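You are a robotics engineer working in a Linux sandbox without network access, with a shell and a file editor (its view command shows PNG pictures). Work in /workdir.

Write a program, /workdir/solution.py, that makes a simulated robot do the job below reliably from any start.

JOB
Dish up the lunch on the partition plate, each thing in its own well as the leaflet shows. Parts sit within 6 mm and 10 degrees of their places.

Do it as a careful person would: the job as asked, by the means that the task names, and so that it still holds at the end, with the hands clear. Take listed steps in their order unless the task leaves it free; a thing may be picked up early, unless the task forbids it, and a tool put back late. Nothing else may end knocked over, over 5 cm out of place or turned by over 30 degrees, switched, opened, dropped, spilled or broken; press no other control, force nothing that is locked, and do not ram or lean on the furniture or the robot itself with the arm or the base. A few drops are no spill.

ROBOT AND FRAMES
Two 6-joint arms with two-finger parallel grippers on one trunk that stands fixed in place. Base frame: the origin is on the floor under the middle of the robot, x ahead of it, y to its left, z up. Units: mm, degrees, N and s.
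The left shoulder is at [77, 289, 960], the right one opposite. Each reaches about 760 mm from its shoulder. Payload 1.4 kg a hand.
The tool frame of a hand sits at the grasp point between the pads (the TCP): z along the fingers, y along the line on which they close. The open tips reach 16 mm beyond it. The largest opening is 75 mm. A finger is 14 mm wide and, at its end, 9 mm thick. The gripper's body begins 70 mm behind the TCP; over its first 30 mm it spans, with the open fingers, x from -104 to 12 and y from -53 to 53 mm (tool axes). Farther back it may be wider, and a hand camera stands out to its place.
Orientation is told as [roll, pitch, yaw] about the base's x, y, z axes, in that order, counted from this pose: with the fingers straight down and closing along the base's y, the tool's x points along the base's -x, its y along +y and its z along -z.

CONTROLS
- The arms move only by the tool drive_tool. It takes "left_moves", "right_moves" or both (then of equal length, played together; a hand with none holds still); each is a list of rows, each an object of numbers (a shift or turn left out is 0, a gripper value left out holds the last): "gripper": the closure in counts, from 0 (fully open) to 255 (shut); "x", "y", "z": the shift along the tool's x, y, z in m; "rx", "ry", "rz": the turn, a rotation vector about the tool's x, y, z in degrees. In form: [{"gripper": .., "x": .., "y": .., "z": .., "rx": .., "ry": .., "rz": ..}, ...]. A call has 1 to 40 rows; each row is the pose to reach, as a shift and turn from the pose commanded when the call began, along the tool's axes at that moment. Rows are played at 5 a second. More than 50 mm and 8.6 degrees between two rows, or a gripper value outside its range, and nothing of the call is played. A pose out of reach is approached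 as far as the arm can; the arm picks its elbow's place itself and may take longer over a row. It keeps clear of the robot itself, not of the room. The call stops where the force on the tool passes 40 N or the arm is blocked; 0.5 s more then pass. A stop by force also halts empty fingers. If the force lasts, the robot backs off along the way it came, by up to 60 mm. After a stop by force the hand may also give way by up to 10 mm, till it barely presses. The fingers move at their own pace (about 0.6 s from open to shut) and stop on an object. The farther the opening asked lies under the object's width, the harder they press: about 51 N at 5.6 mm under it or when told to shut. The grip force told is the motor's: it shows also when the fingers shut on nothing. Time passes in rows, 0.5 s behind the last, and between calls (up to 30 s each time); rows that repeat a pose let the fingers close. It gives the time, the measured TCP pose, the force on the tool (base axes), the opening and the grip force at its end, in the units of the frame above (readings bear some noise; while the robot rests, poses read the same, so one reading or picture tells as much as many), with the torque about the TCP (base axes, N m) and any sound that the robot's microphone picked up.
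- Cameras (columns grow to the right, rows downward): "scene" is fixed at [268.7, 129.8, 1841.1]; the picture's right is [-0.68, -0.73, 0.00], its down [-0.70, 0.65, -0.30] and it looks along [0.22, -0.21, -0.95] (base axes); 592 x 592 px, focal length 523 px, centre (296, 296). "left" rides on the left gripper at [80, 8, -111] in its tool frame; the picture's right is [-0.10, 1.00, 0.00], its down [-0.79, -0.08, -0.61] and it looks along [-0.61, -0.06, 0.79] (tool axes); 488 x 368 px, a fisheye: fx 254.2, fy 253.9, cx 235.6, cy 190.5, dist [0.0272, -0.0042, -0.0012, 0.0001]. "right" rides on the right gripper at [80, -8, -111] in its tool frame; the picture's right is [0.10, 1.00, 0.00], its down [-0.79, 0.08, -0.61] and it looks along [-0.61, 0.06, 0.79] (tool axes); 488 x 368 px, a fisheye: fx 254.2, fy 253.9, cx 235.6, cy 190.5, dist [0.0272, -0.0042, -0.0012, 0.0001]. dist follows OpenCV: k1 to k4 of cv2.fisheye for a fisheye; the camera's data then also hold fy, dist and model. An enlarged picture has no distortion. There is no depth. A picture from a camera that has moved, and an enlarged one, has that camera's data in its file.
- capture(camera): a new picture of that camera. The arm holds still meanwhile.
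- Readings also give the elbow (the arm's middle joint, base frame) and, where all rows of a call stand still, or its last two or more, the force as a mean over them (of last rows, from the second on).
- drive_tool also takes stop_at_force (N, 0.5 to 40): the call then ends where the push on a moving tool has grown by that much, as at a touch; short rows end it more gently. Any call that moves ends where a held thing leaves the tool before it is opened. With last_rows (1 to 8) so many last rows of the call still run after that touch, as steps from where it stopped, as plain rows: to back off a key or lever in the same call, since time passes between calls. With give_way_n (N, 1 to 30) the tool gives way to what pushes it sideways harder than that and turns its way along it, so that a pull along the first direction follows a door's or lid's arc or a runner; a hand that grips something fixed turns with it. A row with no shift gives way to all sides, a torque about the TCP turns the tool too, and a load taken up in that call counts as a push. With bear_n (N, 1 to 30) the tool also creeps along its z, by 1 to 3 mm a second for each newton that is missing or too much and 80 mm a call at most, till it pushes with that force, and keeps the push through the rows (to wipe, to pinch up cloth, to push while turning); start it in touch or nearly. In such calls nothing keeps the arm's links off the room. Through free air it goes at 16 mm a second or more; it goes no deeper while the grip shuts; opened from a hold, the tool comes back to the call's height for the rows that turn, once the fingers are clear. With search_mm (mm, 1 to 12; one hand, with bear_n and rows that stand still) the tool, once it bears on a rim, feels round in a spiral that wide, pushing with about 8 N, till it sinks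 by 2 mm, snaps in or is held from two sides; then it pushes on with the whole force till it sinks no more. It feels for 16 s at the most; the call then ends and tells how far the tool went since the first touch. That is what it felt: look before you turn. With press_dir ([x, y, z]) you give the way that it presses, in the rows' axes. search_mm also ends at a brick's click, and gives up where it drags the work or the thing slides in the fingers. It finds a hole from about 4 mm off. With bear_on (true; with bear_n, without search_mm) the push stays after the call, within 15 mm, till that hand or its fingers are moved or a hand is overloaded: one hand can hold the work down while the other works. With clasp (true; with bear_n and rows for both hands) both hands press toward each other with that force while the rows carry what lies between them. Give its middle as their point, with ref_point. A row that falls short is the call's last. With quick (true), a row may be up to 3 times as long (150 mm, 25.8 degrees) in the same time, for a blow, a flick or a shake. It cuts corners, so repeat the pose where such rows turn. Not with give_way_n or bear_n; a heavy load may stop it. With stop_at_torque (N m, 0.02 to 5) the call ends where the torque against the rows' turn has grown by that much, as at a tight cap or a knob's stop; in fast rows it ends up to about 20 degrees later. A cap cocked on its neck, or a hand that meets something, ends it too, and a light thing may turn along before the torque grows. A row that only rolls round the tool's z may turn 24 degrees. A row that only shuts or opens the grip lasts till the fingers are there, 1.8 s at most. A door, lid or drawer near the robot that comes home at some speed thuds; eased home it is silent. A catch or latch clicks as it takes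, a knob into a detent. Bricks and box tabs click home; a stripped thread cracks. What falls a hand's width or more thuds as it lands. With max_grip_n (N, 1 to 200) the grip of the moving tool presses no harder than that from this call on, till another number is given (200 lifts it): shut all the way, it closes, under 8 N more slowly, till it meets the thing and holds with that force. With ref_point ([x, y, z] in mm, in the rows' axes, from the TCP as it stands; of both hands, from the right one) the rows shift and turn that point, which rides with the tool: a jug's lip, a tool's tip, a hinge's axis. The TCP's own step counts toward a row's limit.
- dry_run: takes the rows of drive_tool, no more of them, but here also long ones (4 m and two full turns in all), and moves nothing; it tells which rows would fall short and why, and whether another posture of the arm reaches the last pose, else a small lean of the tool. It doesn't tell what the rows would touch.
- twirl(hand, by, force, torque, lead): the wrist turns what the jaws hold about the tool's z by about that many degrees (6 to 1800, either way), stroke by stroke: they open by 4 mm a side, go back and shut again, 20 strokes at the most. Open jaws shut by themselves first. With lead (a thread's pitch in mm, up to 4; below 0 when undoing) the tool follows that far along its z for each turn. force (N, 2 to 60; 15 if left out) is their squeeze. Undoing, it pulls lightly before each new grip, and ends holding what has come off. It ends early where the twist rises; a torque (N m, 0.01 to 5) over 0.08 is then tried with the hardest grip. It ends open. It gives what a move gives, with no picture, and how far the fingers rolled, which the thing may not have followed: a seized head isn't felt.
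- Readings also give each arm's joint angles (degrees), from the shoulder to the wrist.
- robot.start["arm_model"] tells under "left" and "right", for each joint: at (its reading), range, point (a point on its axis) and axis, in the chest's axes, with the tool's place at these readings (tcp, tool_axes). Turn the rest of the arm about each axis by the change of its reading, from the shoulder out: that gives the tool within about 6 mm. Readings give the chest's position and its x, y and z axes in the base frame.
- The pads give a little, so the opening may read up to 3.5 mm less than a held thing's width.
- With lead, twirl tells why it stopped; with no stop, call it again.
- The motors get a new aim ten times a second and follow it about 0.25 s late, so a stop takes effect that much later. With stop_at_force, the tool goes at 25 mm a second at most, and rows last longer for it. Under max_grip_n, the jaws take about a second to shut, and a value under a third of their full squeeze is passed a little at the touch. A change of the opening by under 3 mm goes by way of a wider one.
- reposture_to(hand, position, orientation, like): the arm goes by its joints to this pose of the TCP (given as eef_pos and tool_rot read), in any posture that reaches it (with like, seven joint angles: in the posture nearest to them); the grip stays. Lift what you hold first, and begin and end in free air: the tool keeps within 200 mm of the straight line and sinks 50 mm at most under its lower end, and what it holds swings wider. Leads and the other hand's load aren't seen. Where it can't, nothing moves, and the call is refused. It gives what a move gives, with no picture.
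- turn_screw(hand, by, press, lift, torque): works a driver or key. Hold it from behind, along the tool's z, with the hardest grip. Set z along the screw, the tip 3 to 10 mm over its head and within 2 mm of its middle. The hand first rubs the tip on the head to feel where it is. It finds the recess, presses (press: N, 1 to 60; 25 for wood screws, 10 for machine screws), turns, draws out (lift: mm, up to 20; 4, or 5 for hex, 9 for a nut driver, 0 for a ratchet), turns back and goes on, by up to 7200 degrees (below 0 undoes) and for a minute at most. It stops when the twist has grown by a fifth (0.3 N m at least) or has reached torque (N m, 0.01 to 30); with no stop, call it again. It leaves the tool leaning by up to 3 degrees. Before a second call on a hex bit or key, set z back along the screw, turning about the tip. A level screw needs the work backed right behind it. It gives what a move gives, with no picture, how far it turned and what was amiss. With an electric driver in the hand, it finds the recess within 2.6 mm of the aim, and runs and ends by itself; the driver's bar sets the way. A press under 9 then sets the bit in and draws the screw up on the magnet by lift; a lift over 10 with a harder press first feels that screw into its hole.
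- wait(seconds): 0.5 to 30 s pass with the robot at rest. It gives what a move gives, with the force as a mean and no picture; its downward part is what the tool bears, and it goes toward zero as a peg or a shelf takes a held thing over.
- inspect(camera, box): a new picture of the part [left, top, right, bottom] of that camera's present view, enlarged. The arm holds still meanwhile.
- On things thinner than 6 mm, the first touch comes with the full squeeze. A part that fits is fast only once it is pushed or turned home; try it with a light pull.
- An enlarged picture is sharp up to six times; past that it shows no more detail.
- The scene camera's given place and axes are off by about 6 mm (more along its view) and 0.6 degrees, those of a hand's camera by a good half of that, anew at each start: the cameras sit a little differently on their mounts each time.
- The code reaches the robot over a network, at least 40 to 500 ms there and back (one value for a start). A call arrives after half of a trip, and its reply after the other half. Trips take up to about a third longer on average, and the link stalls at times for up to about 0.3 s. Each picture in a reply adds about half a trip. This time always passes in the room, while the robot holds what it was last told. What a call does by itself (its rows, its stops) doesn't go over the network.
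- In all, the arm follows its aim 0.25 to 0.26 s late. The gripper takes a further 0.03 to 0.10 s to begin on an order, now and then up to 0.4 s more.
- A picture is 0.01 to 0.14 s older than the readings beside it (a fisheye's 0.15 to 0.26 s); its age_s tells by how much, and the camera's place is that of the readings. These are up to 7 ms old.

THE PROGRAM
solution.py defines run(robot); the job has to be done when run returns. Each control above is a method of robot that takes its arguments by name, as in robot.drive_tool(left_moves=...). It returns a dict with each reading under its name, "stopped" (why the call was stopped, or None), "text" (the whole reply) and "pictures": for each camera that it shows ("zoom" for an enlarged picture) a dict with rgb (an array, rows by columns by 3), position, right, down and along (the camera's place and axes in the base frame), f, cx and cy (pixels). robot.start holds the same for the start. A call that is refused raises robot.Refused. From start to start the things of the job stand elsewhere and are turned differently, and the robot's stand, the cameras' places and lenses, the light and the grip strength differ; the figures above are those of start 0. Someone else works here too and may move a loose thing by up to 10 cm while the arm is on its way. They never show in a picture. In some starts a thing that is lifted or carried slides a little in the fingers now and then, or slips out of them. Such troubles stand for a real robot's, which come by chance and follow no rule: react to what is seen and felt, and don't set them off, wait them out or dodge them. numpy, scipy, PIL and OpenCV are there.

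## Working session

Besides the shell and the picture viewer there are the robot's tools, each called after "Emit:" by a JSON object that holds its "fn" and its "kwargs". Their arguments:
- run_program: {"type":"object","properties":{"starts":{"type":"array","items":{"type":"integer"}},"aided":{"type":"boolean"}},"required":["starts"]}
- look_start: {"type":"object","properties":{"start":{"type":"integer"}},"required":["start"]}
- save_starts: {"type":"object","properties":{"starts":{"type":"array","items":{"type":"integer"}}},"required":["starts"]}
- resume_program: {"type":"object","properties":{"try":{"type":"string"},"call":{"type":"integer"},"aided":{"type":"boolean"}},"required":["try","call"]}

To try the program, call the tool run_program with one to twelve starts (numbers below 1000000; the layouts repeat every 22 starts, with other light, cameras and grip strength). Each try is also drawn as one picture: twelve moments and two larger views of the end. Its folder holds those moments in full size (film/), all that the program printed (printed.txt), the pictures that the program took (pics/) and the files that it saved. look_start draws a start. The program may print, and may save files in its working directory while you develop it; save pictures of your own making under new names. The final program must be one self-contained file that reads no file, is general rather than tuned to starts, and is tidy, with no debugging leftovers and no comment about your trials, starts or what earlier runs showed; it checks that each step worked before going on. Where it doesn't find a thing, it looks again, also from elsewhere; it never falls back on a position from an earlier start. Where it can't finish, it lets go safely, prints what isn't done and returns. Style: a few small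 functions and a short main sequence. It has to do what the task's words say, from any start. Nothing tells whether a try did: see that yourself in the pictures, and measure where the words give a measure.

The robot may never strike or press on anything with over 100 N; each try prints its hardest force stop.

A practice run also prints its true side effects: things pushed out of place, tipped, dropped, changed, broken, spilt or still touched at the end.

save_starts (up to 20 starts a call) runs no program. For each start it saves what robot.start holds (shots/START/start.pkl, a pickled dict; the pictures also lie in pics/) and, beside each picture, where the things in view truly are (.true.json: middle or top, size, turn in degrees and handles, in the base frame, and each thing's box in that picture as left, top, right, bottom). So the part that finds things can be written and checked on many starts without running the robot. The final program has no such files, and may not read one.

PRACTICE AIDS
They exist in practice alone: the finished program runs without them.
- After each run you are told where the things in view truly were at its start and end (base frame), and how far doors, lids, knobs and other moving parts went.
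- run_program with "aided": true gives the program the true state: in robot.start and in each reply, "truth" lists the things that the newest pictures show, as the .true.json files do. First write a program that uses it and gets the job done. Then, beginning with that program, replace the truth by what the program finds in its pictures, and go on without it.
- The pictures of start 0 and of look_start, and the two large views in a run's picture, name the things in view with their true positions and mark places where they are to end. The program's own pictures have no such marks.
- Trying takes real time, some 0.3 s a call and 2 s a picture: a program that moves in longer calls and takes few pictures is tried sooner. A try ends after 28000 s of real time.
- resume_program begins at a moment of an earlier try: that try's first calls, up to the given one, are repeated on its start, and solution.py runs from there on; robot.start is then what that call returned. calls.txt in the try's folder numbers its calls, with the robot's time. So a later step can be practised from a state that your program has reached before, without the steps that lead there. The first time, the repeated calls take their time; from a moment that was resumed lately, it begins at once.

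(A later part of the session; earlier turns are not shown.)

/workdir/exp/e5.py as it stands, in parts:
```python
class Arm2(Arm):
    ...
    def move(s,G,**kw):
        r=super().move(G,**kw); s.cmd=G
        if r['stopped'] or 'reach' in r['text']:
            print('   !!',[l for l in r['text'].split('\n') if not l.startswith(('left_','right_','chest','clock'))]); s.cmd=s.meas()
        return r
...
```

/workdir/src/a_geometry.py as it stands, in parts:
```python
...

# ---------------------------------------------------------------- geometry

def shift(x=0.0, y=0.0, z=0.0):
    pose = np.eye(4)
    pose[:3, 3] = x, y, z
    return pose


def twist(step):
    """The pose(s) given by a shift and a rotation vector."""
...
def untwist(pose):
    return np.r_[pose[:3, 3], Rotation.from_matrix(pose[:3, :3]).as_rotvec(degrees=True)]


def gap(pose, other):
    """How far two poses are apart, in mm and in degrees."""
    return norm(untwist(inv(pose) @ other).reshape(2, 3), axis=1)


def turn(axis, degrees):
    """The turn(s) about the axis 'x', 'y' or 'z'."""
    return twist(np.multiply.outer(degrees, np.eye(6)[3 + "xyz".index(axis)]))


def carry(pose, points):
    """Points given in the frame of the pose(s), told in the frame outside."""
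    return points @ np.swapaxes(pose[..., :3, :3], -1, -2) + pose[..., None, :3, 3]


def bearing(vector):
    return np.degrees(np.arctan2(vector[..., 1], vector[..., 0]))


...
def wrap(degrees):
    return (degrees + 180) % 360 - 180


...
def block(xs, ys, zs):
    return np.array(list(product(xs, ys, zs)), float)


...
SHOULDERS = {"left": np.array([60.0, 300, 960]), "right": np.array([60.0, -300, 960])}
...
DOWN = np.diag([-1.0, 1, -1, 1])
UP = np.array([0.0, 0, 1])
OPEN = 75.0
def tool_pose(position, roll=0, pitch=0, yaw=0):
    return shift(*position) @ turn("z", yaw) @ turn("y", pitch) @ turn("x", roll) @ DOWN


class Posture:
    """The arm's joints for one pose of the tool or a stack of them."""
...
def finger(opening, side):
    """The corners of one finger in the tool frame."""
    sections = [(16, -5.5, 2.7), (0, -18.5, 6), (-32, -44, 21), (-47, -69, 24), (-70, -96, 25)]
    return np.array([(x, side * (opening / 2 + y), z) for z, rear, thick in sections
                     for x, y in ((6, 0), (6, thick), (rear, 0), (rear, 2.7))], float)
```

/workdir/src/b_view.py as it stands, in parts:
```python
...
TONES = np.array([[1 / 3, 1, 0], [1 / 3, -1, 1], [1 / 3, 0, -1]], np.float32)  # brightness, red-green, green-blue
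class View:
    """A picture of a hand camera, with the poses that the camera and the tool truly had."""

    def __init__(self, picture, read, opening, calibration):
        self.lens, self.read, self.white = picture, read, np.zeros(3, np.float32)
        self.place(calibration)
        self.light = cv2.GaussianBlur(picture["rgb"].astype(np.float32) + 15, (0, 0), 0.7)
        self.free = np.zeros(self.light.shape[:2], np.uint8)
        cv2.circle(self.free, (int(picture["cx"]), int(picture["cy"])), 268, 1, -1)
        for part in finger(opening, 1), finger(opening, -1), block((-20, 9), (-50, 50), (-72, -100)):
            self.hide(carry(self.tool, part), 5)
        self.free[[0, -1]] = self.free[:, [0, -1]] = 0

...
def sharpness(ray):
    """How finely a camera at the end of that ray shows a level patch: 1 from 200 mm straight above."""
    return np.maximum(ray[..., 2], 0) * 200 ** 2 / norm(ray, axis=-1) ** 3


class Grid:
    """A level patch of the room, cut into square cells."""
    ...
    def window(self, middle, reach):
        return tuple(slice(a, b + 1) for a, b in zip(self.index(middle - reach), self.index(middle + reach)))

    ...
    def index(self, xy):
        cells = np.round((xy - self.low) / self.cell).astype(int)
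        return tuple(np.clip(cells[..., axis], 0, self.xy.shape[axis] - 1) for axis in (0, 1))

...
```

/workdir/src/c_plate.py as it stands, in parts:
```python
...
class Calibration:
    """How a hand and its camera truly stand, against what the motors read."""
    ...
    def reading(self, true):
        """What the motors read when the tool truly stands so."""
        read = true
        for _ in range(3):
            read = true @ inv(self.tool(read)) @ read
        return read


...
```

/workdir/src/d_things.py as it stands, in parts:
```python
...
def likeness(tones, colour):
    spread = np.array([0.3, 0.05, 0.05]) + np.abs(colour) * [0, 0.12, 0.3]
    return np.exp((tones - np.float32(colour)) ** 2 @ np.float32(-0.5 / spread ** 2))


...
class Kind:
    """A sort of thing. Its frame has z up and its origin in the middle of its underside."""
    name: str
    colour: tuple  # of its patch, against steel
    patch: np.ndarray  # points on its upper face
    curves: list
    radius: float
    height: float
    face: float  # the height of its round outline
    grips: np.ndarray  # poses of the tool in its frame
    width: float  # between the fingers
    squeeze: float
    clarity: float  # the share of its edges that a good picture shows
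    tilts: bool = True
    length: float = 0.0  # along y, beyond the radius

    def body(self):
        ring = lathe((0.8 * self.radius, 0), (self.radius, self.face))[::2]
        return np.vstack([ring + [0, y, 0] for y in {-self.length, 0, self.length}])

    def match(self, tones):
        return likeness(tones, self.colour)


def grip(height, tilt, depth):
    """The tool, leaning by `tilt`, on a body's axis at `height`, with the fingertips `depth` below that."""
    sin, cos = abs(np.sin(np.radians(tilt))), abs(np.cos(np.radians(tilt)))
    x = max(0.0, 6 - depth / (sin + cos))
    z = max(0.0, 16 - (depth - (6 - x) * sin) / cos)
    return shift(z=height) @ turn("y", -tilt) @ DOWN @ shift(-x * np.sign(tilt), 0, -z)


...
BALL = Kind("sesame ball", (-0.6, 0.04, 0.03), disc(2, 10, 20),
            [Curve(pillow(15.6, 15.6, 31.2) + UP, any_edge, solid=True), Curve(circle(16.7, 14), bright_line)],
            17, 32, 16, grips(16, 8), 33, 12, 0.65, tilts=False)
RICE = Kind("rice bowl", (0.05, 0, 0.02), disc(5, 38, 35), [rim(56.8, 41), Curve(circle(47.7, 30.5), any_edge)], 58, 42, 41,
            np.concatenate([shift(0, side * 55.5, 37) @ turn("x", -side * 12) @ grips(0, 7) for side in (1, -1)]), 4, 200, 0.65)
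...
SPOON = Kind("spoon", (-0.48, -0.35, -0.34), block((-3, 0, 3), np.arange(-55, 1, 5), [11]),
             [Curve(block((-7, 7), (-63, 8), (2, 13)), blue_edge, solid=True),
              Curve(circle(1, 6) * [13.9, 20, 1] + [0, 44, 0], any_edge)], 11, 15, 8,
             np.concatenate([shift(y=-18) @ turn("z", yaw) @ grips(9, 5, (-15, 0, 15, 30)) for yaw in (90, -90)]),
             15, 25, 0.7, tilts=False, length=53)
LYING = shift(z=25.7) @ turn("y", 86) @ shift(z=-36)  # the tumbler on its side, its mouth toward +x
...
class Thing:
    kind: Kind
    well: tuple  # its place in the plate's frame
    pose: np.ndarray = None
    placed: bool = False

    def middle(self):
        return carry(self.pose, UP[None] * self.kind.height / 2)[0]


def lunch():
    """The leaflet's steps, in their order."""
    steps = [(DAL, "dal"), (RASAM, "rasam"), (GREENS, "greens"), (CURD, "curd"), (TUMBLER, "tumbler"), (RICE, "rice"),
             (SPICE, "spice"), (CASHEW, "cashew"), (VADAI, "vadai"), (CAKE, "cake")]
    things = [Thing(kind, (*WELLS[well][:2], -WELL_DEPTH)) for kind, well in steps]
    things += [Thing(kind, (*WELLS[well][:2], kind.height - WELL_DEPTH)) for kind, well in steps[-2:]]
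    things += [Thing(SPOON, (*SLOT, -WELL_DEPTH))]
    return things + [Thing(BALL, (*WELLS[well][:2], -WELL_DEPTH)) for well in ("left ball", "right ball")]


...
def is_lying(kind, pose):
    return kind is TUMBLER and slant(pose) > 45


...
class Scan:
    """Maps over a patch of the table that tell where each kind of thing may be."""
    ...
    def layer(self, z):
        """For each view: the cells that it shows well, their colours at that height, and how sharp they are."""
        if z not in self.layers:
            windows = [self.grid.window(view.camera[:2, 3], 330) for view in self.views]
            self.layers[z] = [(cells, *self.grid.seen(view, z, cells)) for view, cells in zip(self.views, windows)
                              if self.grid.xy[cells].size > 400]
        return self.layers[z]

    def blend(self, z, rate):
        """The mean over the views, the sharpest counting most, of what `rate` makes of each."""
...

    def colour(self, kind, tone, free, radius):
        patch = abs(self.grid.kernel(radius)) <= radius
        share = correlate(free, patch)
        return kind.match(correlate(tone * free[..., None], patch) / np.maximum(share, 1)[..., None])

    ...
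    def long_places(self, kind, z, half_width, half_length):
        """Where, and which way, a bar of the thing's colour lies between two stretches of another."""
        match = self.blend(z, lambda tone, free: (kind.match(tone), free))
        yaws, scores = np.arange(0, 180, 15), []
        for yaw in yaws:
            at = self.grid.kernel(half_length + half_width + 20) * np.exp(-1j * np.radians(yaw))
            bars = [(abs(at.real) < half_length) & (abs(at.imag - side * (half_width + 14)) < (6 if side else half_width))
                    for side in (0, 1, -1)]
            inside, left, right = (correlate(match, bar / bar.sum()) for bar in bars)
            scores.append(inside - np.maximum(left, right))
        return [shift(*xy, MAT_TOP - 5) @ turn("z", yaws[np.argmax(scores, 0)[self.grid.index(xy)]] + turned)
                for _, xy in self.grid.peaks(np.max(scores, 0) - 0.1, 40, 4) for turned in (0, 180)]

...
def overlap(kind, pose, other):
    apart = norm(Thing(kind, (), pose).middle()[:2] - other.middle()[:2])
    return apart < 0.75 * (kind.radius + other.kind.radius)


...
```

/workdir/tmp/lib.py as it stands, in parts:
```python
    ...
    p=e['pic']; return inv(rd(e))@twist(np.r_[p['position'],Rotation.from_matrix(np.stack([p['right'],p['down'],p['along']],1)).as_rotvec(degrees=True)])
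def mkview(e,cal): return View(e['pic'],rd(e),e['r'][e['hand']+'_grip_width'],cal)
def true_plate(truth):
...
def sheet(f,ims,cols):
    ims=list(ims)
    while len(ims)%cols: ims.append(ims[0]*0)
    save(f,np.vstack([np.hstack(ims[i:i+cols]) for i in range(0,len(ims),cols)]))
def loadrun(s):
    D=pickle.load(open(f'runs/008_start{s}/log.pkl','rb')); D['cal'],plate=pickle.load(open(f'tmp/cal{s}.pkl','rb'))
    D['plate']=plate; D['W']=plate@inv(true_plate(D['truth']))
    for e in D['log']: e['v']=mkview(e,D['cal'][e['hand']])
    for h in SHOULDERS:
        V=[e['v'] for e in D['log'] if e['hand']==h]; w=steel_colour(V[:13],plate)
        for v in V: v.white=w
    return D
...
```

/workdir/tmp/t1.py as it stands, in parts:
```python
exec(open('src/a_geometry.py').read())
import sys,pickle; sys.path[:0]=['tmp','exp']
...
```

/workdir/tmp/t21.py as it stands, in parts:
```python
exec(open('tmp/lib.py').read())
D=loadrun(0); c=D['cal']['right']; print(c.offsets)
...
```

```bash
cd /workdir; cat > src/e_plan.py <<'E'


# ---------------------------------------------------------------- obstacles

@dataclass
class Box:
    """An obstacle that stands on the origin of its pose: a box with rounded upright edges."""
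    pose: np.ndarray
    half: tuple  # of the rectangle between the middles of its round corners
    radius: float
    height: float

    def distance(self, points):
        x, y, z = np.moveaxis(carry(inv(self.pose), points), -1, 0)
        side = np.hypot(np.maximum(abs(x) - self.half[0], 0), np.maximum(abs(y) - self.half[1], 0)) - self.radius
        return np.maximum(side, abs(z - self.height / 2) - self.height / 2)


def slab(top):
    return Box(np.eye(4), (2000, 2000), 100, top)


ROBOT = [Box(np.eye(4), (148, 600), 20, 852)] + [Box(shift(*at[:2]), (0, 0), 50, 1030) for at in SHOULDERS.values()]
MAROON, LEAF, TRAY_BLUE, PAPER = (-0.85, 0.34, -0.01), (-0.57, -0.28, 0.48), (-0.55, -0.5, -0.35), (0.15, 0, 0)


def patch_box(grid, mask, top):
    """The box round the large patches of a mask, with its x roughly ahead."""
    labels, _ = ndimage.label(ndimage.binary_opening(mask, iterations=2))
    points = grid.xy[mask & (labels > 0) & (np.bincount(labels.ravel())[labels] > 700)]
    if not len(points):
        return None
    frame = turn("z", (cv2.minAreaRect(points.astype(np.float32))[2] + 45) % 90 - 45)
    low, high = np.percentile(points @ frame[:2, :2], [0.1, 99.9], axis=0)
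    return Box(frame @ shift(*(low + high) / 2), (high - low) / 2 - 20, 20, top)


def find_furniture(views):
    """The mat, and the tray and the leaflet as obstacles."""
    scan = Scan(views, Grid((150, -650), (930, 760)))
    mat = patch_box(scan.grid, scan.shade(MAT_TOP, MAROON) + scan.shade(MAT_TOP, LEAF) > 0.3, MAT_TOP)
    if mat is None:
        raise Mishap("the mat is not in sight")
    tray = patch_box(scan.grid, scan.shade(MAT_TOP + 35, TRAY_BLUE) > 0.2, MAT_TOP + 48)
    paper = scan.shade(TABLE_TOP, PAPER)
    feet = (mat.pose @ twist(np.insert(block(mat.half[0] + np.arange(10, 140, 3), np.arange(-450, 0, 12), np.arange(-14, 15, 2)),
                                       [2, 2, 2], [TABLE_TOP, 0, 0], axis=1)))
    strip = block((0,), np.arange(-205, 206, 10), (0,))
    rise = sum(np.sign(x) * paper[scan.grid.index(carry(feet, strip + [x, 0, 0])[..., :2])].sum(-1) for x in (-9, -3, 3, 9))
    leaflet = Box(feet[rise.argmax()] @ turn("y", 15) @ shift(60, 0, -30), (40, 200), 20, 360)
    return mat, [box for box in (tray, leaflet) if box]


# ---------------------------------------------------------------- choosing how to grip and where to look from

def fingertips(opening):
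    return block((-7, 7), np.outer((1, -1), (opening / 2, opening / 2 + 9)).ravel(), (16,))


def hand_points(opening):
    """Points all over a hand, and how much more room than the fingers each is to have."""
    fingers = [fingertips(opening) - [0, 0, z] for z in (0, 14)]
    for corners in finger(opening, 1), finger(opening, -1):
        fingers += [corners, (corners[4:] + corners[:-4]) / 2]
    body = [block(np.linspace(-104, 12, 5), np.linspace(-53, 53, 5), (-70,)), block((-104, -45, 12), (-53, 53), (-100, -170)),
            block((76, 100), (-22, 0, 22), (-113, -137)), block((35, 55), (-22, 22), (-108,))]
    fingers, body = np.vstack(fingers), np.vstack(body)
    return np.vstack([fingers, body]), np.repeat([0, 9], [len(fingers), len(body)])


def effort(arm, tools, opening, boxes):
    """What speaks against each of these poses of the tool: strain, leaning, and want of room."""
    strain = np.maximum(*(arm.strain(shift(z=rise) @ tools) for rise in (0, 25)))
    cost = 3 * strain ** 2 + 1000 * (strain > 1) + 0.8 * (1 + tools[..., 2, 2])
    points, room = hand_points(opening)
    in_reach = strain <= 1
    points = carry(tools[in_reach], points)
    for box in boxes:
        near = box.distance(tools[in_reach][:, :3, 3]) < 190
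        crowding = np.zeros(len(near))
        crowding[near] = 4 * np.exp(np.minimum((room - box.distance(points[near])).max(-1) / 3.5, 5))
        cost[in_reach] += crowding
    return cost


def grip_costs(arm, kind, pose, holds, table, boxes):
    """For each hold on a thing at that pose: the best pose of the tool, and its cost."""
    tools = pose @ kind.spins[:, None] @ holds
    floor = table.floor(kind, pose)
    tools[..., 2, 3] += np.maximum(floor - carry(tools, fingertips(kind.width))[..., 2].min(-1), 0)
    cost = effort(arm, tools, kind.opening(), boxes + [slab(floor - 8)]) + 8 * tools[..., 2, 1] ** 2
    return tools[cost.argmin(0), np.arange(len(holds))], cost.min(0)


def rests(table, thing):
    """Where, in the plate's frame, a thing can be put down for a new grip."""
    kind = thing.kind
    places = [shift(x, side * y) for x, y in ((-72, 74), (42, 72), (-100, 95)) for side in (1, -1)]
    places += [shift(*WELLS["rice"][:2], -WELL_DEPTH)]
    if is_lying(kind, thing.pose):
        places = [places[-1] @ turn("z", yaw) @ LYING for yaw in range(0, 360, 15)]
    elif kind is SPOON:
        places = [shift(*SLOT) @ turn("z", yaw) for yaw in range(0, 360, 30)]
    elif kind is RICE:
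        places = []
    return [place for place in places if all(
        box.distance(carry(table.plate @ place, kind.body())).min() > 5 for box in table.boxes(but=thing, things_only=True))]


def plan(table, thing):
    """The first leg of the cheapest way to the thing's well: the arm, its grip, and where the thing is to go."""
    boxes = table.boxes(but=thing)
    for places in [thing.well], [thing.well, *rests(table, thing)]:
        options = [[grip_costs(arm, thing.kind, pose, thing.kind.grips, table, boxes) for arm in table.arms]
                   for pose in [thing.pose, *table.plate @ np.array(places)]]
        costs = np.array([[cost for _, cost in option] for option in options])
        legs = costs[:, None] + costs + REGRIP
        steps, onward = legs.min((2, 3)), np.where(np.arange(len(costs)) == 1, 0, np.inf)
        for _ in range(2):
            onward[2:] = (steps + onward).min(1)[2:]
        total, stop = (steps[0] + onward).min(), (steps[0] + onward).argmin()
        if total < 2 * REGRIP:
            break
    if total > 80:
        raise Mishap("no grip has room and is in reach")
    hand, grip_ = np.unravel_index(legs[0, stop].argmin(), legs.shape[2:])
    return table.arms[hand], options[0][hand][0][grip_], places[stop - 1]


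def viewpoint(arm, point, spin, boxes):
    """The pose of the tool, spun so about its own axis, whose camera best shows that point past the fingers."""
    lens = arm.calibration.mount[:3, 3] + np.outer((200, 225, 255, 300, 360), turn("y", -18)[:3, 2])
    leans = turn("z", bearing(point - SHOULDERS[arm.hand])) @ turn("y", -np.arange(0, 51, 5))
    tools = np.concatenate([shift(*point) @ leans @ DOWN @ turn("z", spin) @ shift(*-seen) for seen in lens])
    cameras = (tools @ arm.calibration.mount)[:, :3, 3]
    return tools[(effort(arm, tools, OPEN, boxes + [slab(825)]) - 3 * sharpness(cameras - point)).argmin()]
E
cat > src/f_arm.py <<'E'


# ---------------------------------------------------------------- moving

def glide(hand, start, goal, pace):
    """Poses from start to goal, round the shoulder, easing in and out, at most `pace` mm apart."""
    ends = []
    for pose in start, goal:
        out = pose[:3, 3] - SHOULDERS[hand]
        roll, pitch, yaw = Rotation.from_matrix((pose @ DOWN)[:3, :3]).as_euler("xyz", degrees=True)
        ends.append(np.array([norm(out[:2]), bearing(out), out[2], roll, pitch, wrap(yaw - bearing(out))]))
    way = ends[1] - ends[0]
    length = norm([way[0], np.radians(way[1]) * max(ends[0][0], ends[1][0]), way[2]])
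    angle = norm(way[3:5]) + abs(way[1] + way[5])
    shares = np.linspace(0, 1, int(1.5 * max(length, 5 * angle) / pace) + 2)[1:]
    radius, azimuth, z, roll, pitch, yaw = (ends[0] + np.outer(shares ** 2 * (3 - 2 * shares), way)).T
    return (shift(*SHOULDERS[hand]) @ turn("z", azimuth) @ twist(np.outer(radius, np.eye(6)[0]) + np.outer(z, np.eye(6)[2]))
            @ turn("z", yaw) @ turn("y", pitch) @ turn("x", roll) @ DOWN)


class Arm:
    """One arm with its hand and camera. Its methods take and give true poses, not those that the motors read."""

    def __init__(self, robot, hand):
        self.robot, self.hand, self.side = robot, hand, np.sign(SHOULDERS[hand][1])
        self.note(robot.start)
        self.aim, self.white, self.sightings = self.read, np.zeros(3, np.float32), []
        self.thing = self.hold = None  # what it holds, and the tool's pose in the frame of that
        picture, camera = robot.start["pictures"][hand], np.eye(4)
        camera[:3] = np.transpose([picture[key] for key in ("right", "down", "along", "position")])
        self.calibration = Calibration(hand, inv(self.read) @ twist(untwist(camera)))

    def note(self, reply):
        self.read = tool_pose(reply[self.hand + "_eef_pos"], *reply[self.hand + "_tool_rot"])
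        self.opening = reply[self.hand + "_grip_width"]

    def tool(self):
        return self.calibration.tool(self.read)

    def strain(self, tools):
        return Posture(self.hand, self.calibration.reading(tools)).strain()

    def drive(self, aims, opening=None, **options):
        """Play poses, as the motors are to read them."""
        for first in range(0, len(aims), 40):
            part = aims[first:first + 40]
            rows = [dict(zip(("x", "y", "z", "rx", "ry", "rz"), (untwist(inv(self.aim) @ aim) / np.repeat([1000, 1], 3)).tolist()))
                    for aim in part]
            if opening is not None:
                rows[0]["gripper"] = round(255 * (1 - opening / OPEN))
            reply = self.robot.drive_tool(**{self.hand + "_moves": rows}, **options)
            self.note(reply)
            self.aim = self.read if reply["stopped"] else part[-1]
            if reply["stopped"]:
                raise Mishap(reply["stopped"])

    def set_fingers(self, opening, squeeze=200):
        self.drive([self.aim] * 2, opening, max_grip_n=squeeze)

    def within_reach(self, tools):
        """The poses, each drawn in toward the shoulder as far as it takes."""
        inward, pulls = -Posture(self.hand, tools).out, np.arange(0, 100, 2.0)
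        drawn = twist(np.multiply.outer(pulls, np.c_[inward, 0 * inward])) @ tools
        return drawn[(np.maximum(self.strain(drawn), 1) + pulls[:, None] / 1000).argmin(0), np.arange(len(tools))]

    def path(self, *corners):
        pace = 32 if self.thing is None else 20
        return self.within_reach(np.concatenate([glide(self.hand, *ends, pace) for ends in zip(corners, corners[1:])]))

    def travel(self, goal, boxes, opening=None):
        """Up, across as low as leaves room, and down."""
        start, points = self.calibration.tool(self.aim), hand_points(max(self.opening, opening or 0))[0]
        if self.thing:
            points = np.vstack([points, carry(inv(self.hold), self.thing.kind.body())])
        routes = []
        for height in np.arange(min(start[2, 3], goal[2, 3], 960), 961, 12):
            ends = [shift(z=max(height - pose[2, 3], 0)) @ pose for pose in (start, goal)]
            swept = carry(self.path(*ends), points)
            routes.append((min(box.distance(swept).min() for box in boxes), ends))
            if routes[-1][0] > 18:
                break
        self.drive(self.calibration.reading(self.path(start, *max(routes, key=lambda route: route[0])[1], goal)), opening)

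    def reach(self, goal, **options):
        """A short, direct move. The aim leads by as much as the soft joints now trail it."""
        aim = self.calibration.reading(goal) @ inv(self.read) @ self.aim
        self.drive(glide(self.hand, self.aim, aim, 10), **options)

    def settle(self, goal):
        for _ in range(3):
            if gap(self.tool(), goal)[0] > 0.8:
                self.reach(goal)

    def view(self):
        """A picture, taken with the arm at rest."""
        for _ in range(3):
            before, reply = self.read, self.robot.capture(camera=self.hand)
            self.note(reply)
            if gap(before, self.read)[0] < 0.5:
                break
        return View(reply["pictures"][self.hand], self.read, self.opening, self.calibration, self.white)
E
python3 - <<'E'
def sub(f,a,b):
    s=open(f).read(); assert s.count(a)==1,(f,a,s.count(a)); open(f,'w').write(s.replace(a,b))
sub('src/a_geometry.py','''

# ---------------------------------------------------------------- geometry
''','''

class Mishap(Exception):
    """A step did not go as meant."""


# ---------------------------------------------------------------- geometry
''')
sub('src/b_view.py','''    def __init__(self, picture, read, opening, calibration):
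        self.lens, self.read, self.white = picture, read, np.zeros(3, np.float32)
''','''    def __init__(self, picture, read, opening, calibration, white):
        self.lens, self.read, self.white = picture, read, white
''')
sub('tmp/lib.py',"_grip_width'],cal)","_grip_width'],cal,np.zeros(3,np.float32))")
sub('src/d_things.py','''    def match(self, tones):
        return likeness(tones, self.colour)
''','''    def match(self, tones):
        return likeness(tones, self.colour)

    def opening(self):
        return min(self.width + 20, OPEN)
''')
sub('src/d_things.py','''    length: float = 0.0  # along y, beyond the radius
''','''    length: float = 0.0  # along y, beyond the radius

    def __post_init__(self):
        """Its spins are the turns that make no difference to a grip."""
        self.spins = turn("z", np.arange(0, 360, 10)) if not self.length else (
            shift(z=self.face) @ turn("y", np.arange(-20, 21, 5)) @ shift(z=-self.face))
''')
sub('src/d_things.py','''    well: tuple  # its place in the plate's frame
''','''    well: np.ndarray  # its place in the plate's frame
''')
sub('src/d_things.py','''        return carry(self.pose, UP[None] * self.kind.height / 2)[0]

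''','''        return self.kind.middle(self.pose)

''')
sub('src/d_things.py','''    def match(self, tones):''','''    def middle(self, pose):
        return pose[:3, 3] + pose[:3, 2] * self.height / 2

    def match(self, tones):''')
sub('src/d_things.py','''    things = [Thing(kind, (*WELLS[well][:2], -WELL_DEPTH)) for kind, well in steps]
    things += [Thing(kind, (*WELLS[well][:2], kind.height - WELL_DEPTH)) for kind, well in steps[-2:]]
    things += [Thing(SPOON, (*SLOT, -WELL_DEPTH))]
    return things + [Thing(BALL, (*WELLS[well][:2], -WELL_DEPTH)) for well in ("left ball", "right ball")]
''','''    things = [Thing(kind, shift(*WELLS[well][:2], -WELL_DEPTH)) for kind, well in steps]
    things += [Thing(under.kind, under.well @ shift(z=under.kind.height)) for under in things[-2:]]
    things += [Thing(SPOON, shift(*SLOT, -WELL_DEPTH))]
    return things + [Thing(BALL, shift(*WELLS[well][:2], -WELL_DEPTH)) for well in ("left ball", "right ball")]
''')
sub('src/d_things.py','''    apart = norm(Thing(kind, (), pose).middle()[:2] - other.middle()[:2])
    return apart < 0.75 * (kind.radius + other.kind.radius)
''','''    apart = kind.middle(pose) - other.middle()
    return norm(apart[:2]) < 0.75 * (kind.radius + other.kind.radius) and abs(apart[2]) < 0.4 * (kind.height + other.kind.height)
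''')
sub('src/d_things.py','''    def colour(self, kind, tone, free, radius):''','''    def shade(self, z, colour):
        return self.blend(z, lambda tone, free: (likeness(tone, colour), free))

    def colour(self, kind, tone, free, radius):''')
sub('src/d_things.py','''        match = self.blend(z, lambda tone, free: (kind.match(tone), free))
''','''        match = self.shade(z, kind.colour)
''')
sub('src/d_things.py','self.grid.window(view.camera[:2, 3], 330)','self.grid.window(view.camera[:2, 3] + [60, 0], 330)')
sub('src/e_plan.py','''def fingertips(opening):''','''REGRIP = 6.0  # the cost of one more pick and place


def fingertips(opening):''')
E
cat > tmp/t22.py <<'E'
exec(open('tmp/lib.py').read())
ims=[]
for s in (0,2,7,9,6,11):
    D=loadrun(s); V=[e['v'] for e in D['log'] if e['tag'] in('survey',)]
    t=time.time(); mat,B=find_furniture(V); print(s,'%.1fs'%(time.time()-t),untwist(D['plate'])[[0,1,5]],'mat',untwist(mat.pose)[[0,1,5]],mat.half+20,[(untwist(b.pose)[[0,1,5]],np.array(b.half)+20) for b in B])
    g=Grid((150,-650),(930,760)); sc=Scan(V,g)
    m=np.stack([sc.blend(740,lambda tone,free:(tone[...,k],free)) for k in range(3)],-1)
    rgb=np.exp(m@inv(TONES))*170-15
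    for b,z in zip([mat]+B,(740,760,742)):
        rgb[abs(b.distance(np.insert(g.xy,2,z,axis=-1)))<1.6]=(255,0,255)
    ims.append(rgb[::-1,::-1])
    print('   tray tone',np.median(m[(m[...,1]<-.2)&(m[...,2]<-.15)],0))
sheet('tmp/a.png',[cv2.resize(i,None,fx=1.3,fy=1.3) for i in ims],2)
E
OMP_NUM_THREADS=1 python3 tmp/t22.py
```

```text
0 1.0s [520.61 -47.51  -1.92] mat [534.58 -42.96  -1.51] [183.04 423.61] [(array([602.61, 539.09,  -3.3 ]), array([207.34, 139.57])), (array([ 832.25, -295.13,    0.49]), array([ 60, 220]))]
   tray tone [-0.69 -0.35 -0.28]
2 0.5s [437.45  29.2    0.99] mat [454.5  32.5   0. ] [175.5 427.5] [(array([555.71, 598.  ,   0.  ]), array([140.29, 120.  ])), (array([ 744.92, -160.25,    5.97]), array([ 60, 220]))]
   tray tone [-0.59 -0.37 -0.25]
7 0.6s [393.15  74.3    0.72] mat [411.19  74.94   1.02] [171.08 430.76] [(array([450. , 611.7,   0. ]), array([201. ,  97.3])), (array([ 691.78, -137.1 ,   -6.94]), array([ 60, 220]))]
   tray tone [-0.59 -0.37 -0.25]
9 0.5s [408.33 -92.98 -93.68] mat [415.13 -35.     0.  ] [169.13 429.  ] [(array([550.5 , 555.21,  -2.26]), array([129.42, 140.76])), (array([ 693.18, -215.75,    5.97]), array([ 60, 220]))]
   tray tone [-0.57 -0.38 -0.26]
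6 0.5s [387.26  22.6   -0.08] mat [412.5  23.5   0. ] [178.5 427.5] [(array([451.5, 595. ,   0. ]), array([202.5, 126. ])), (array([ 679.16, -212.25,   -1.99]), array([ 60, 220]))]
   tray tone [-0.63 -0.4  -0.29]
11 0.5s [388.02  71.44   0.22] mat [406.5  71.5   0. ] [172.5 427.5] [(array([447.87, 608.5 ,   0.  ]), array([203.13,  97.5 ])), (array([721.07, -99.  ,   3.98]), array([ 60, 220]))]
   tray tone [-0.57 -0.4  -0.29]
```

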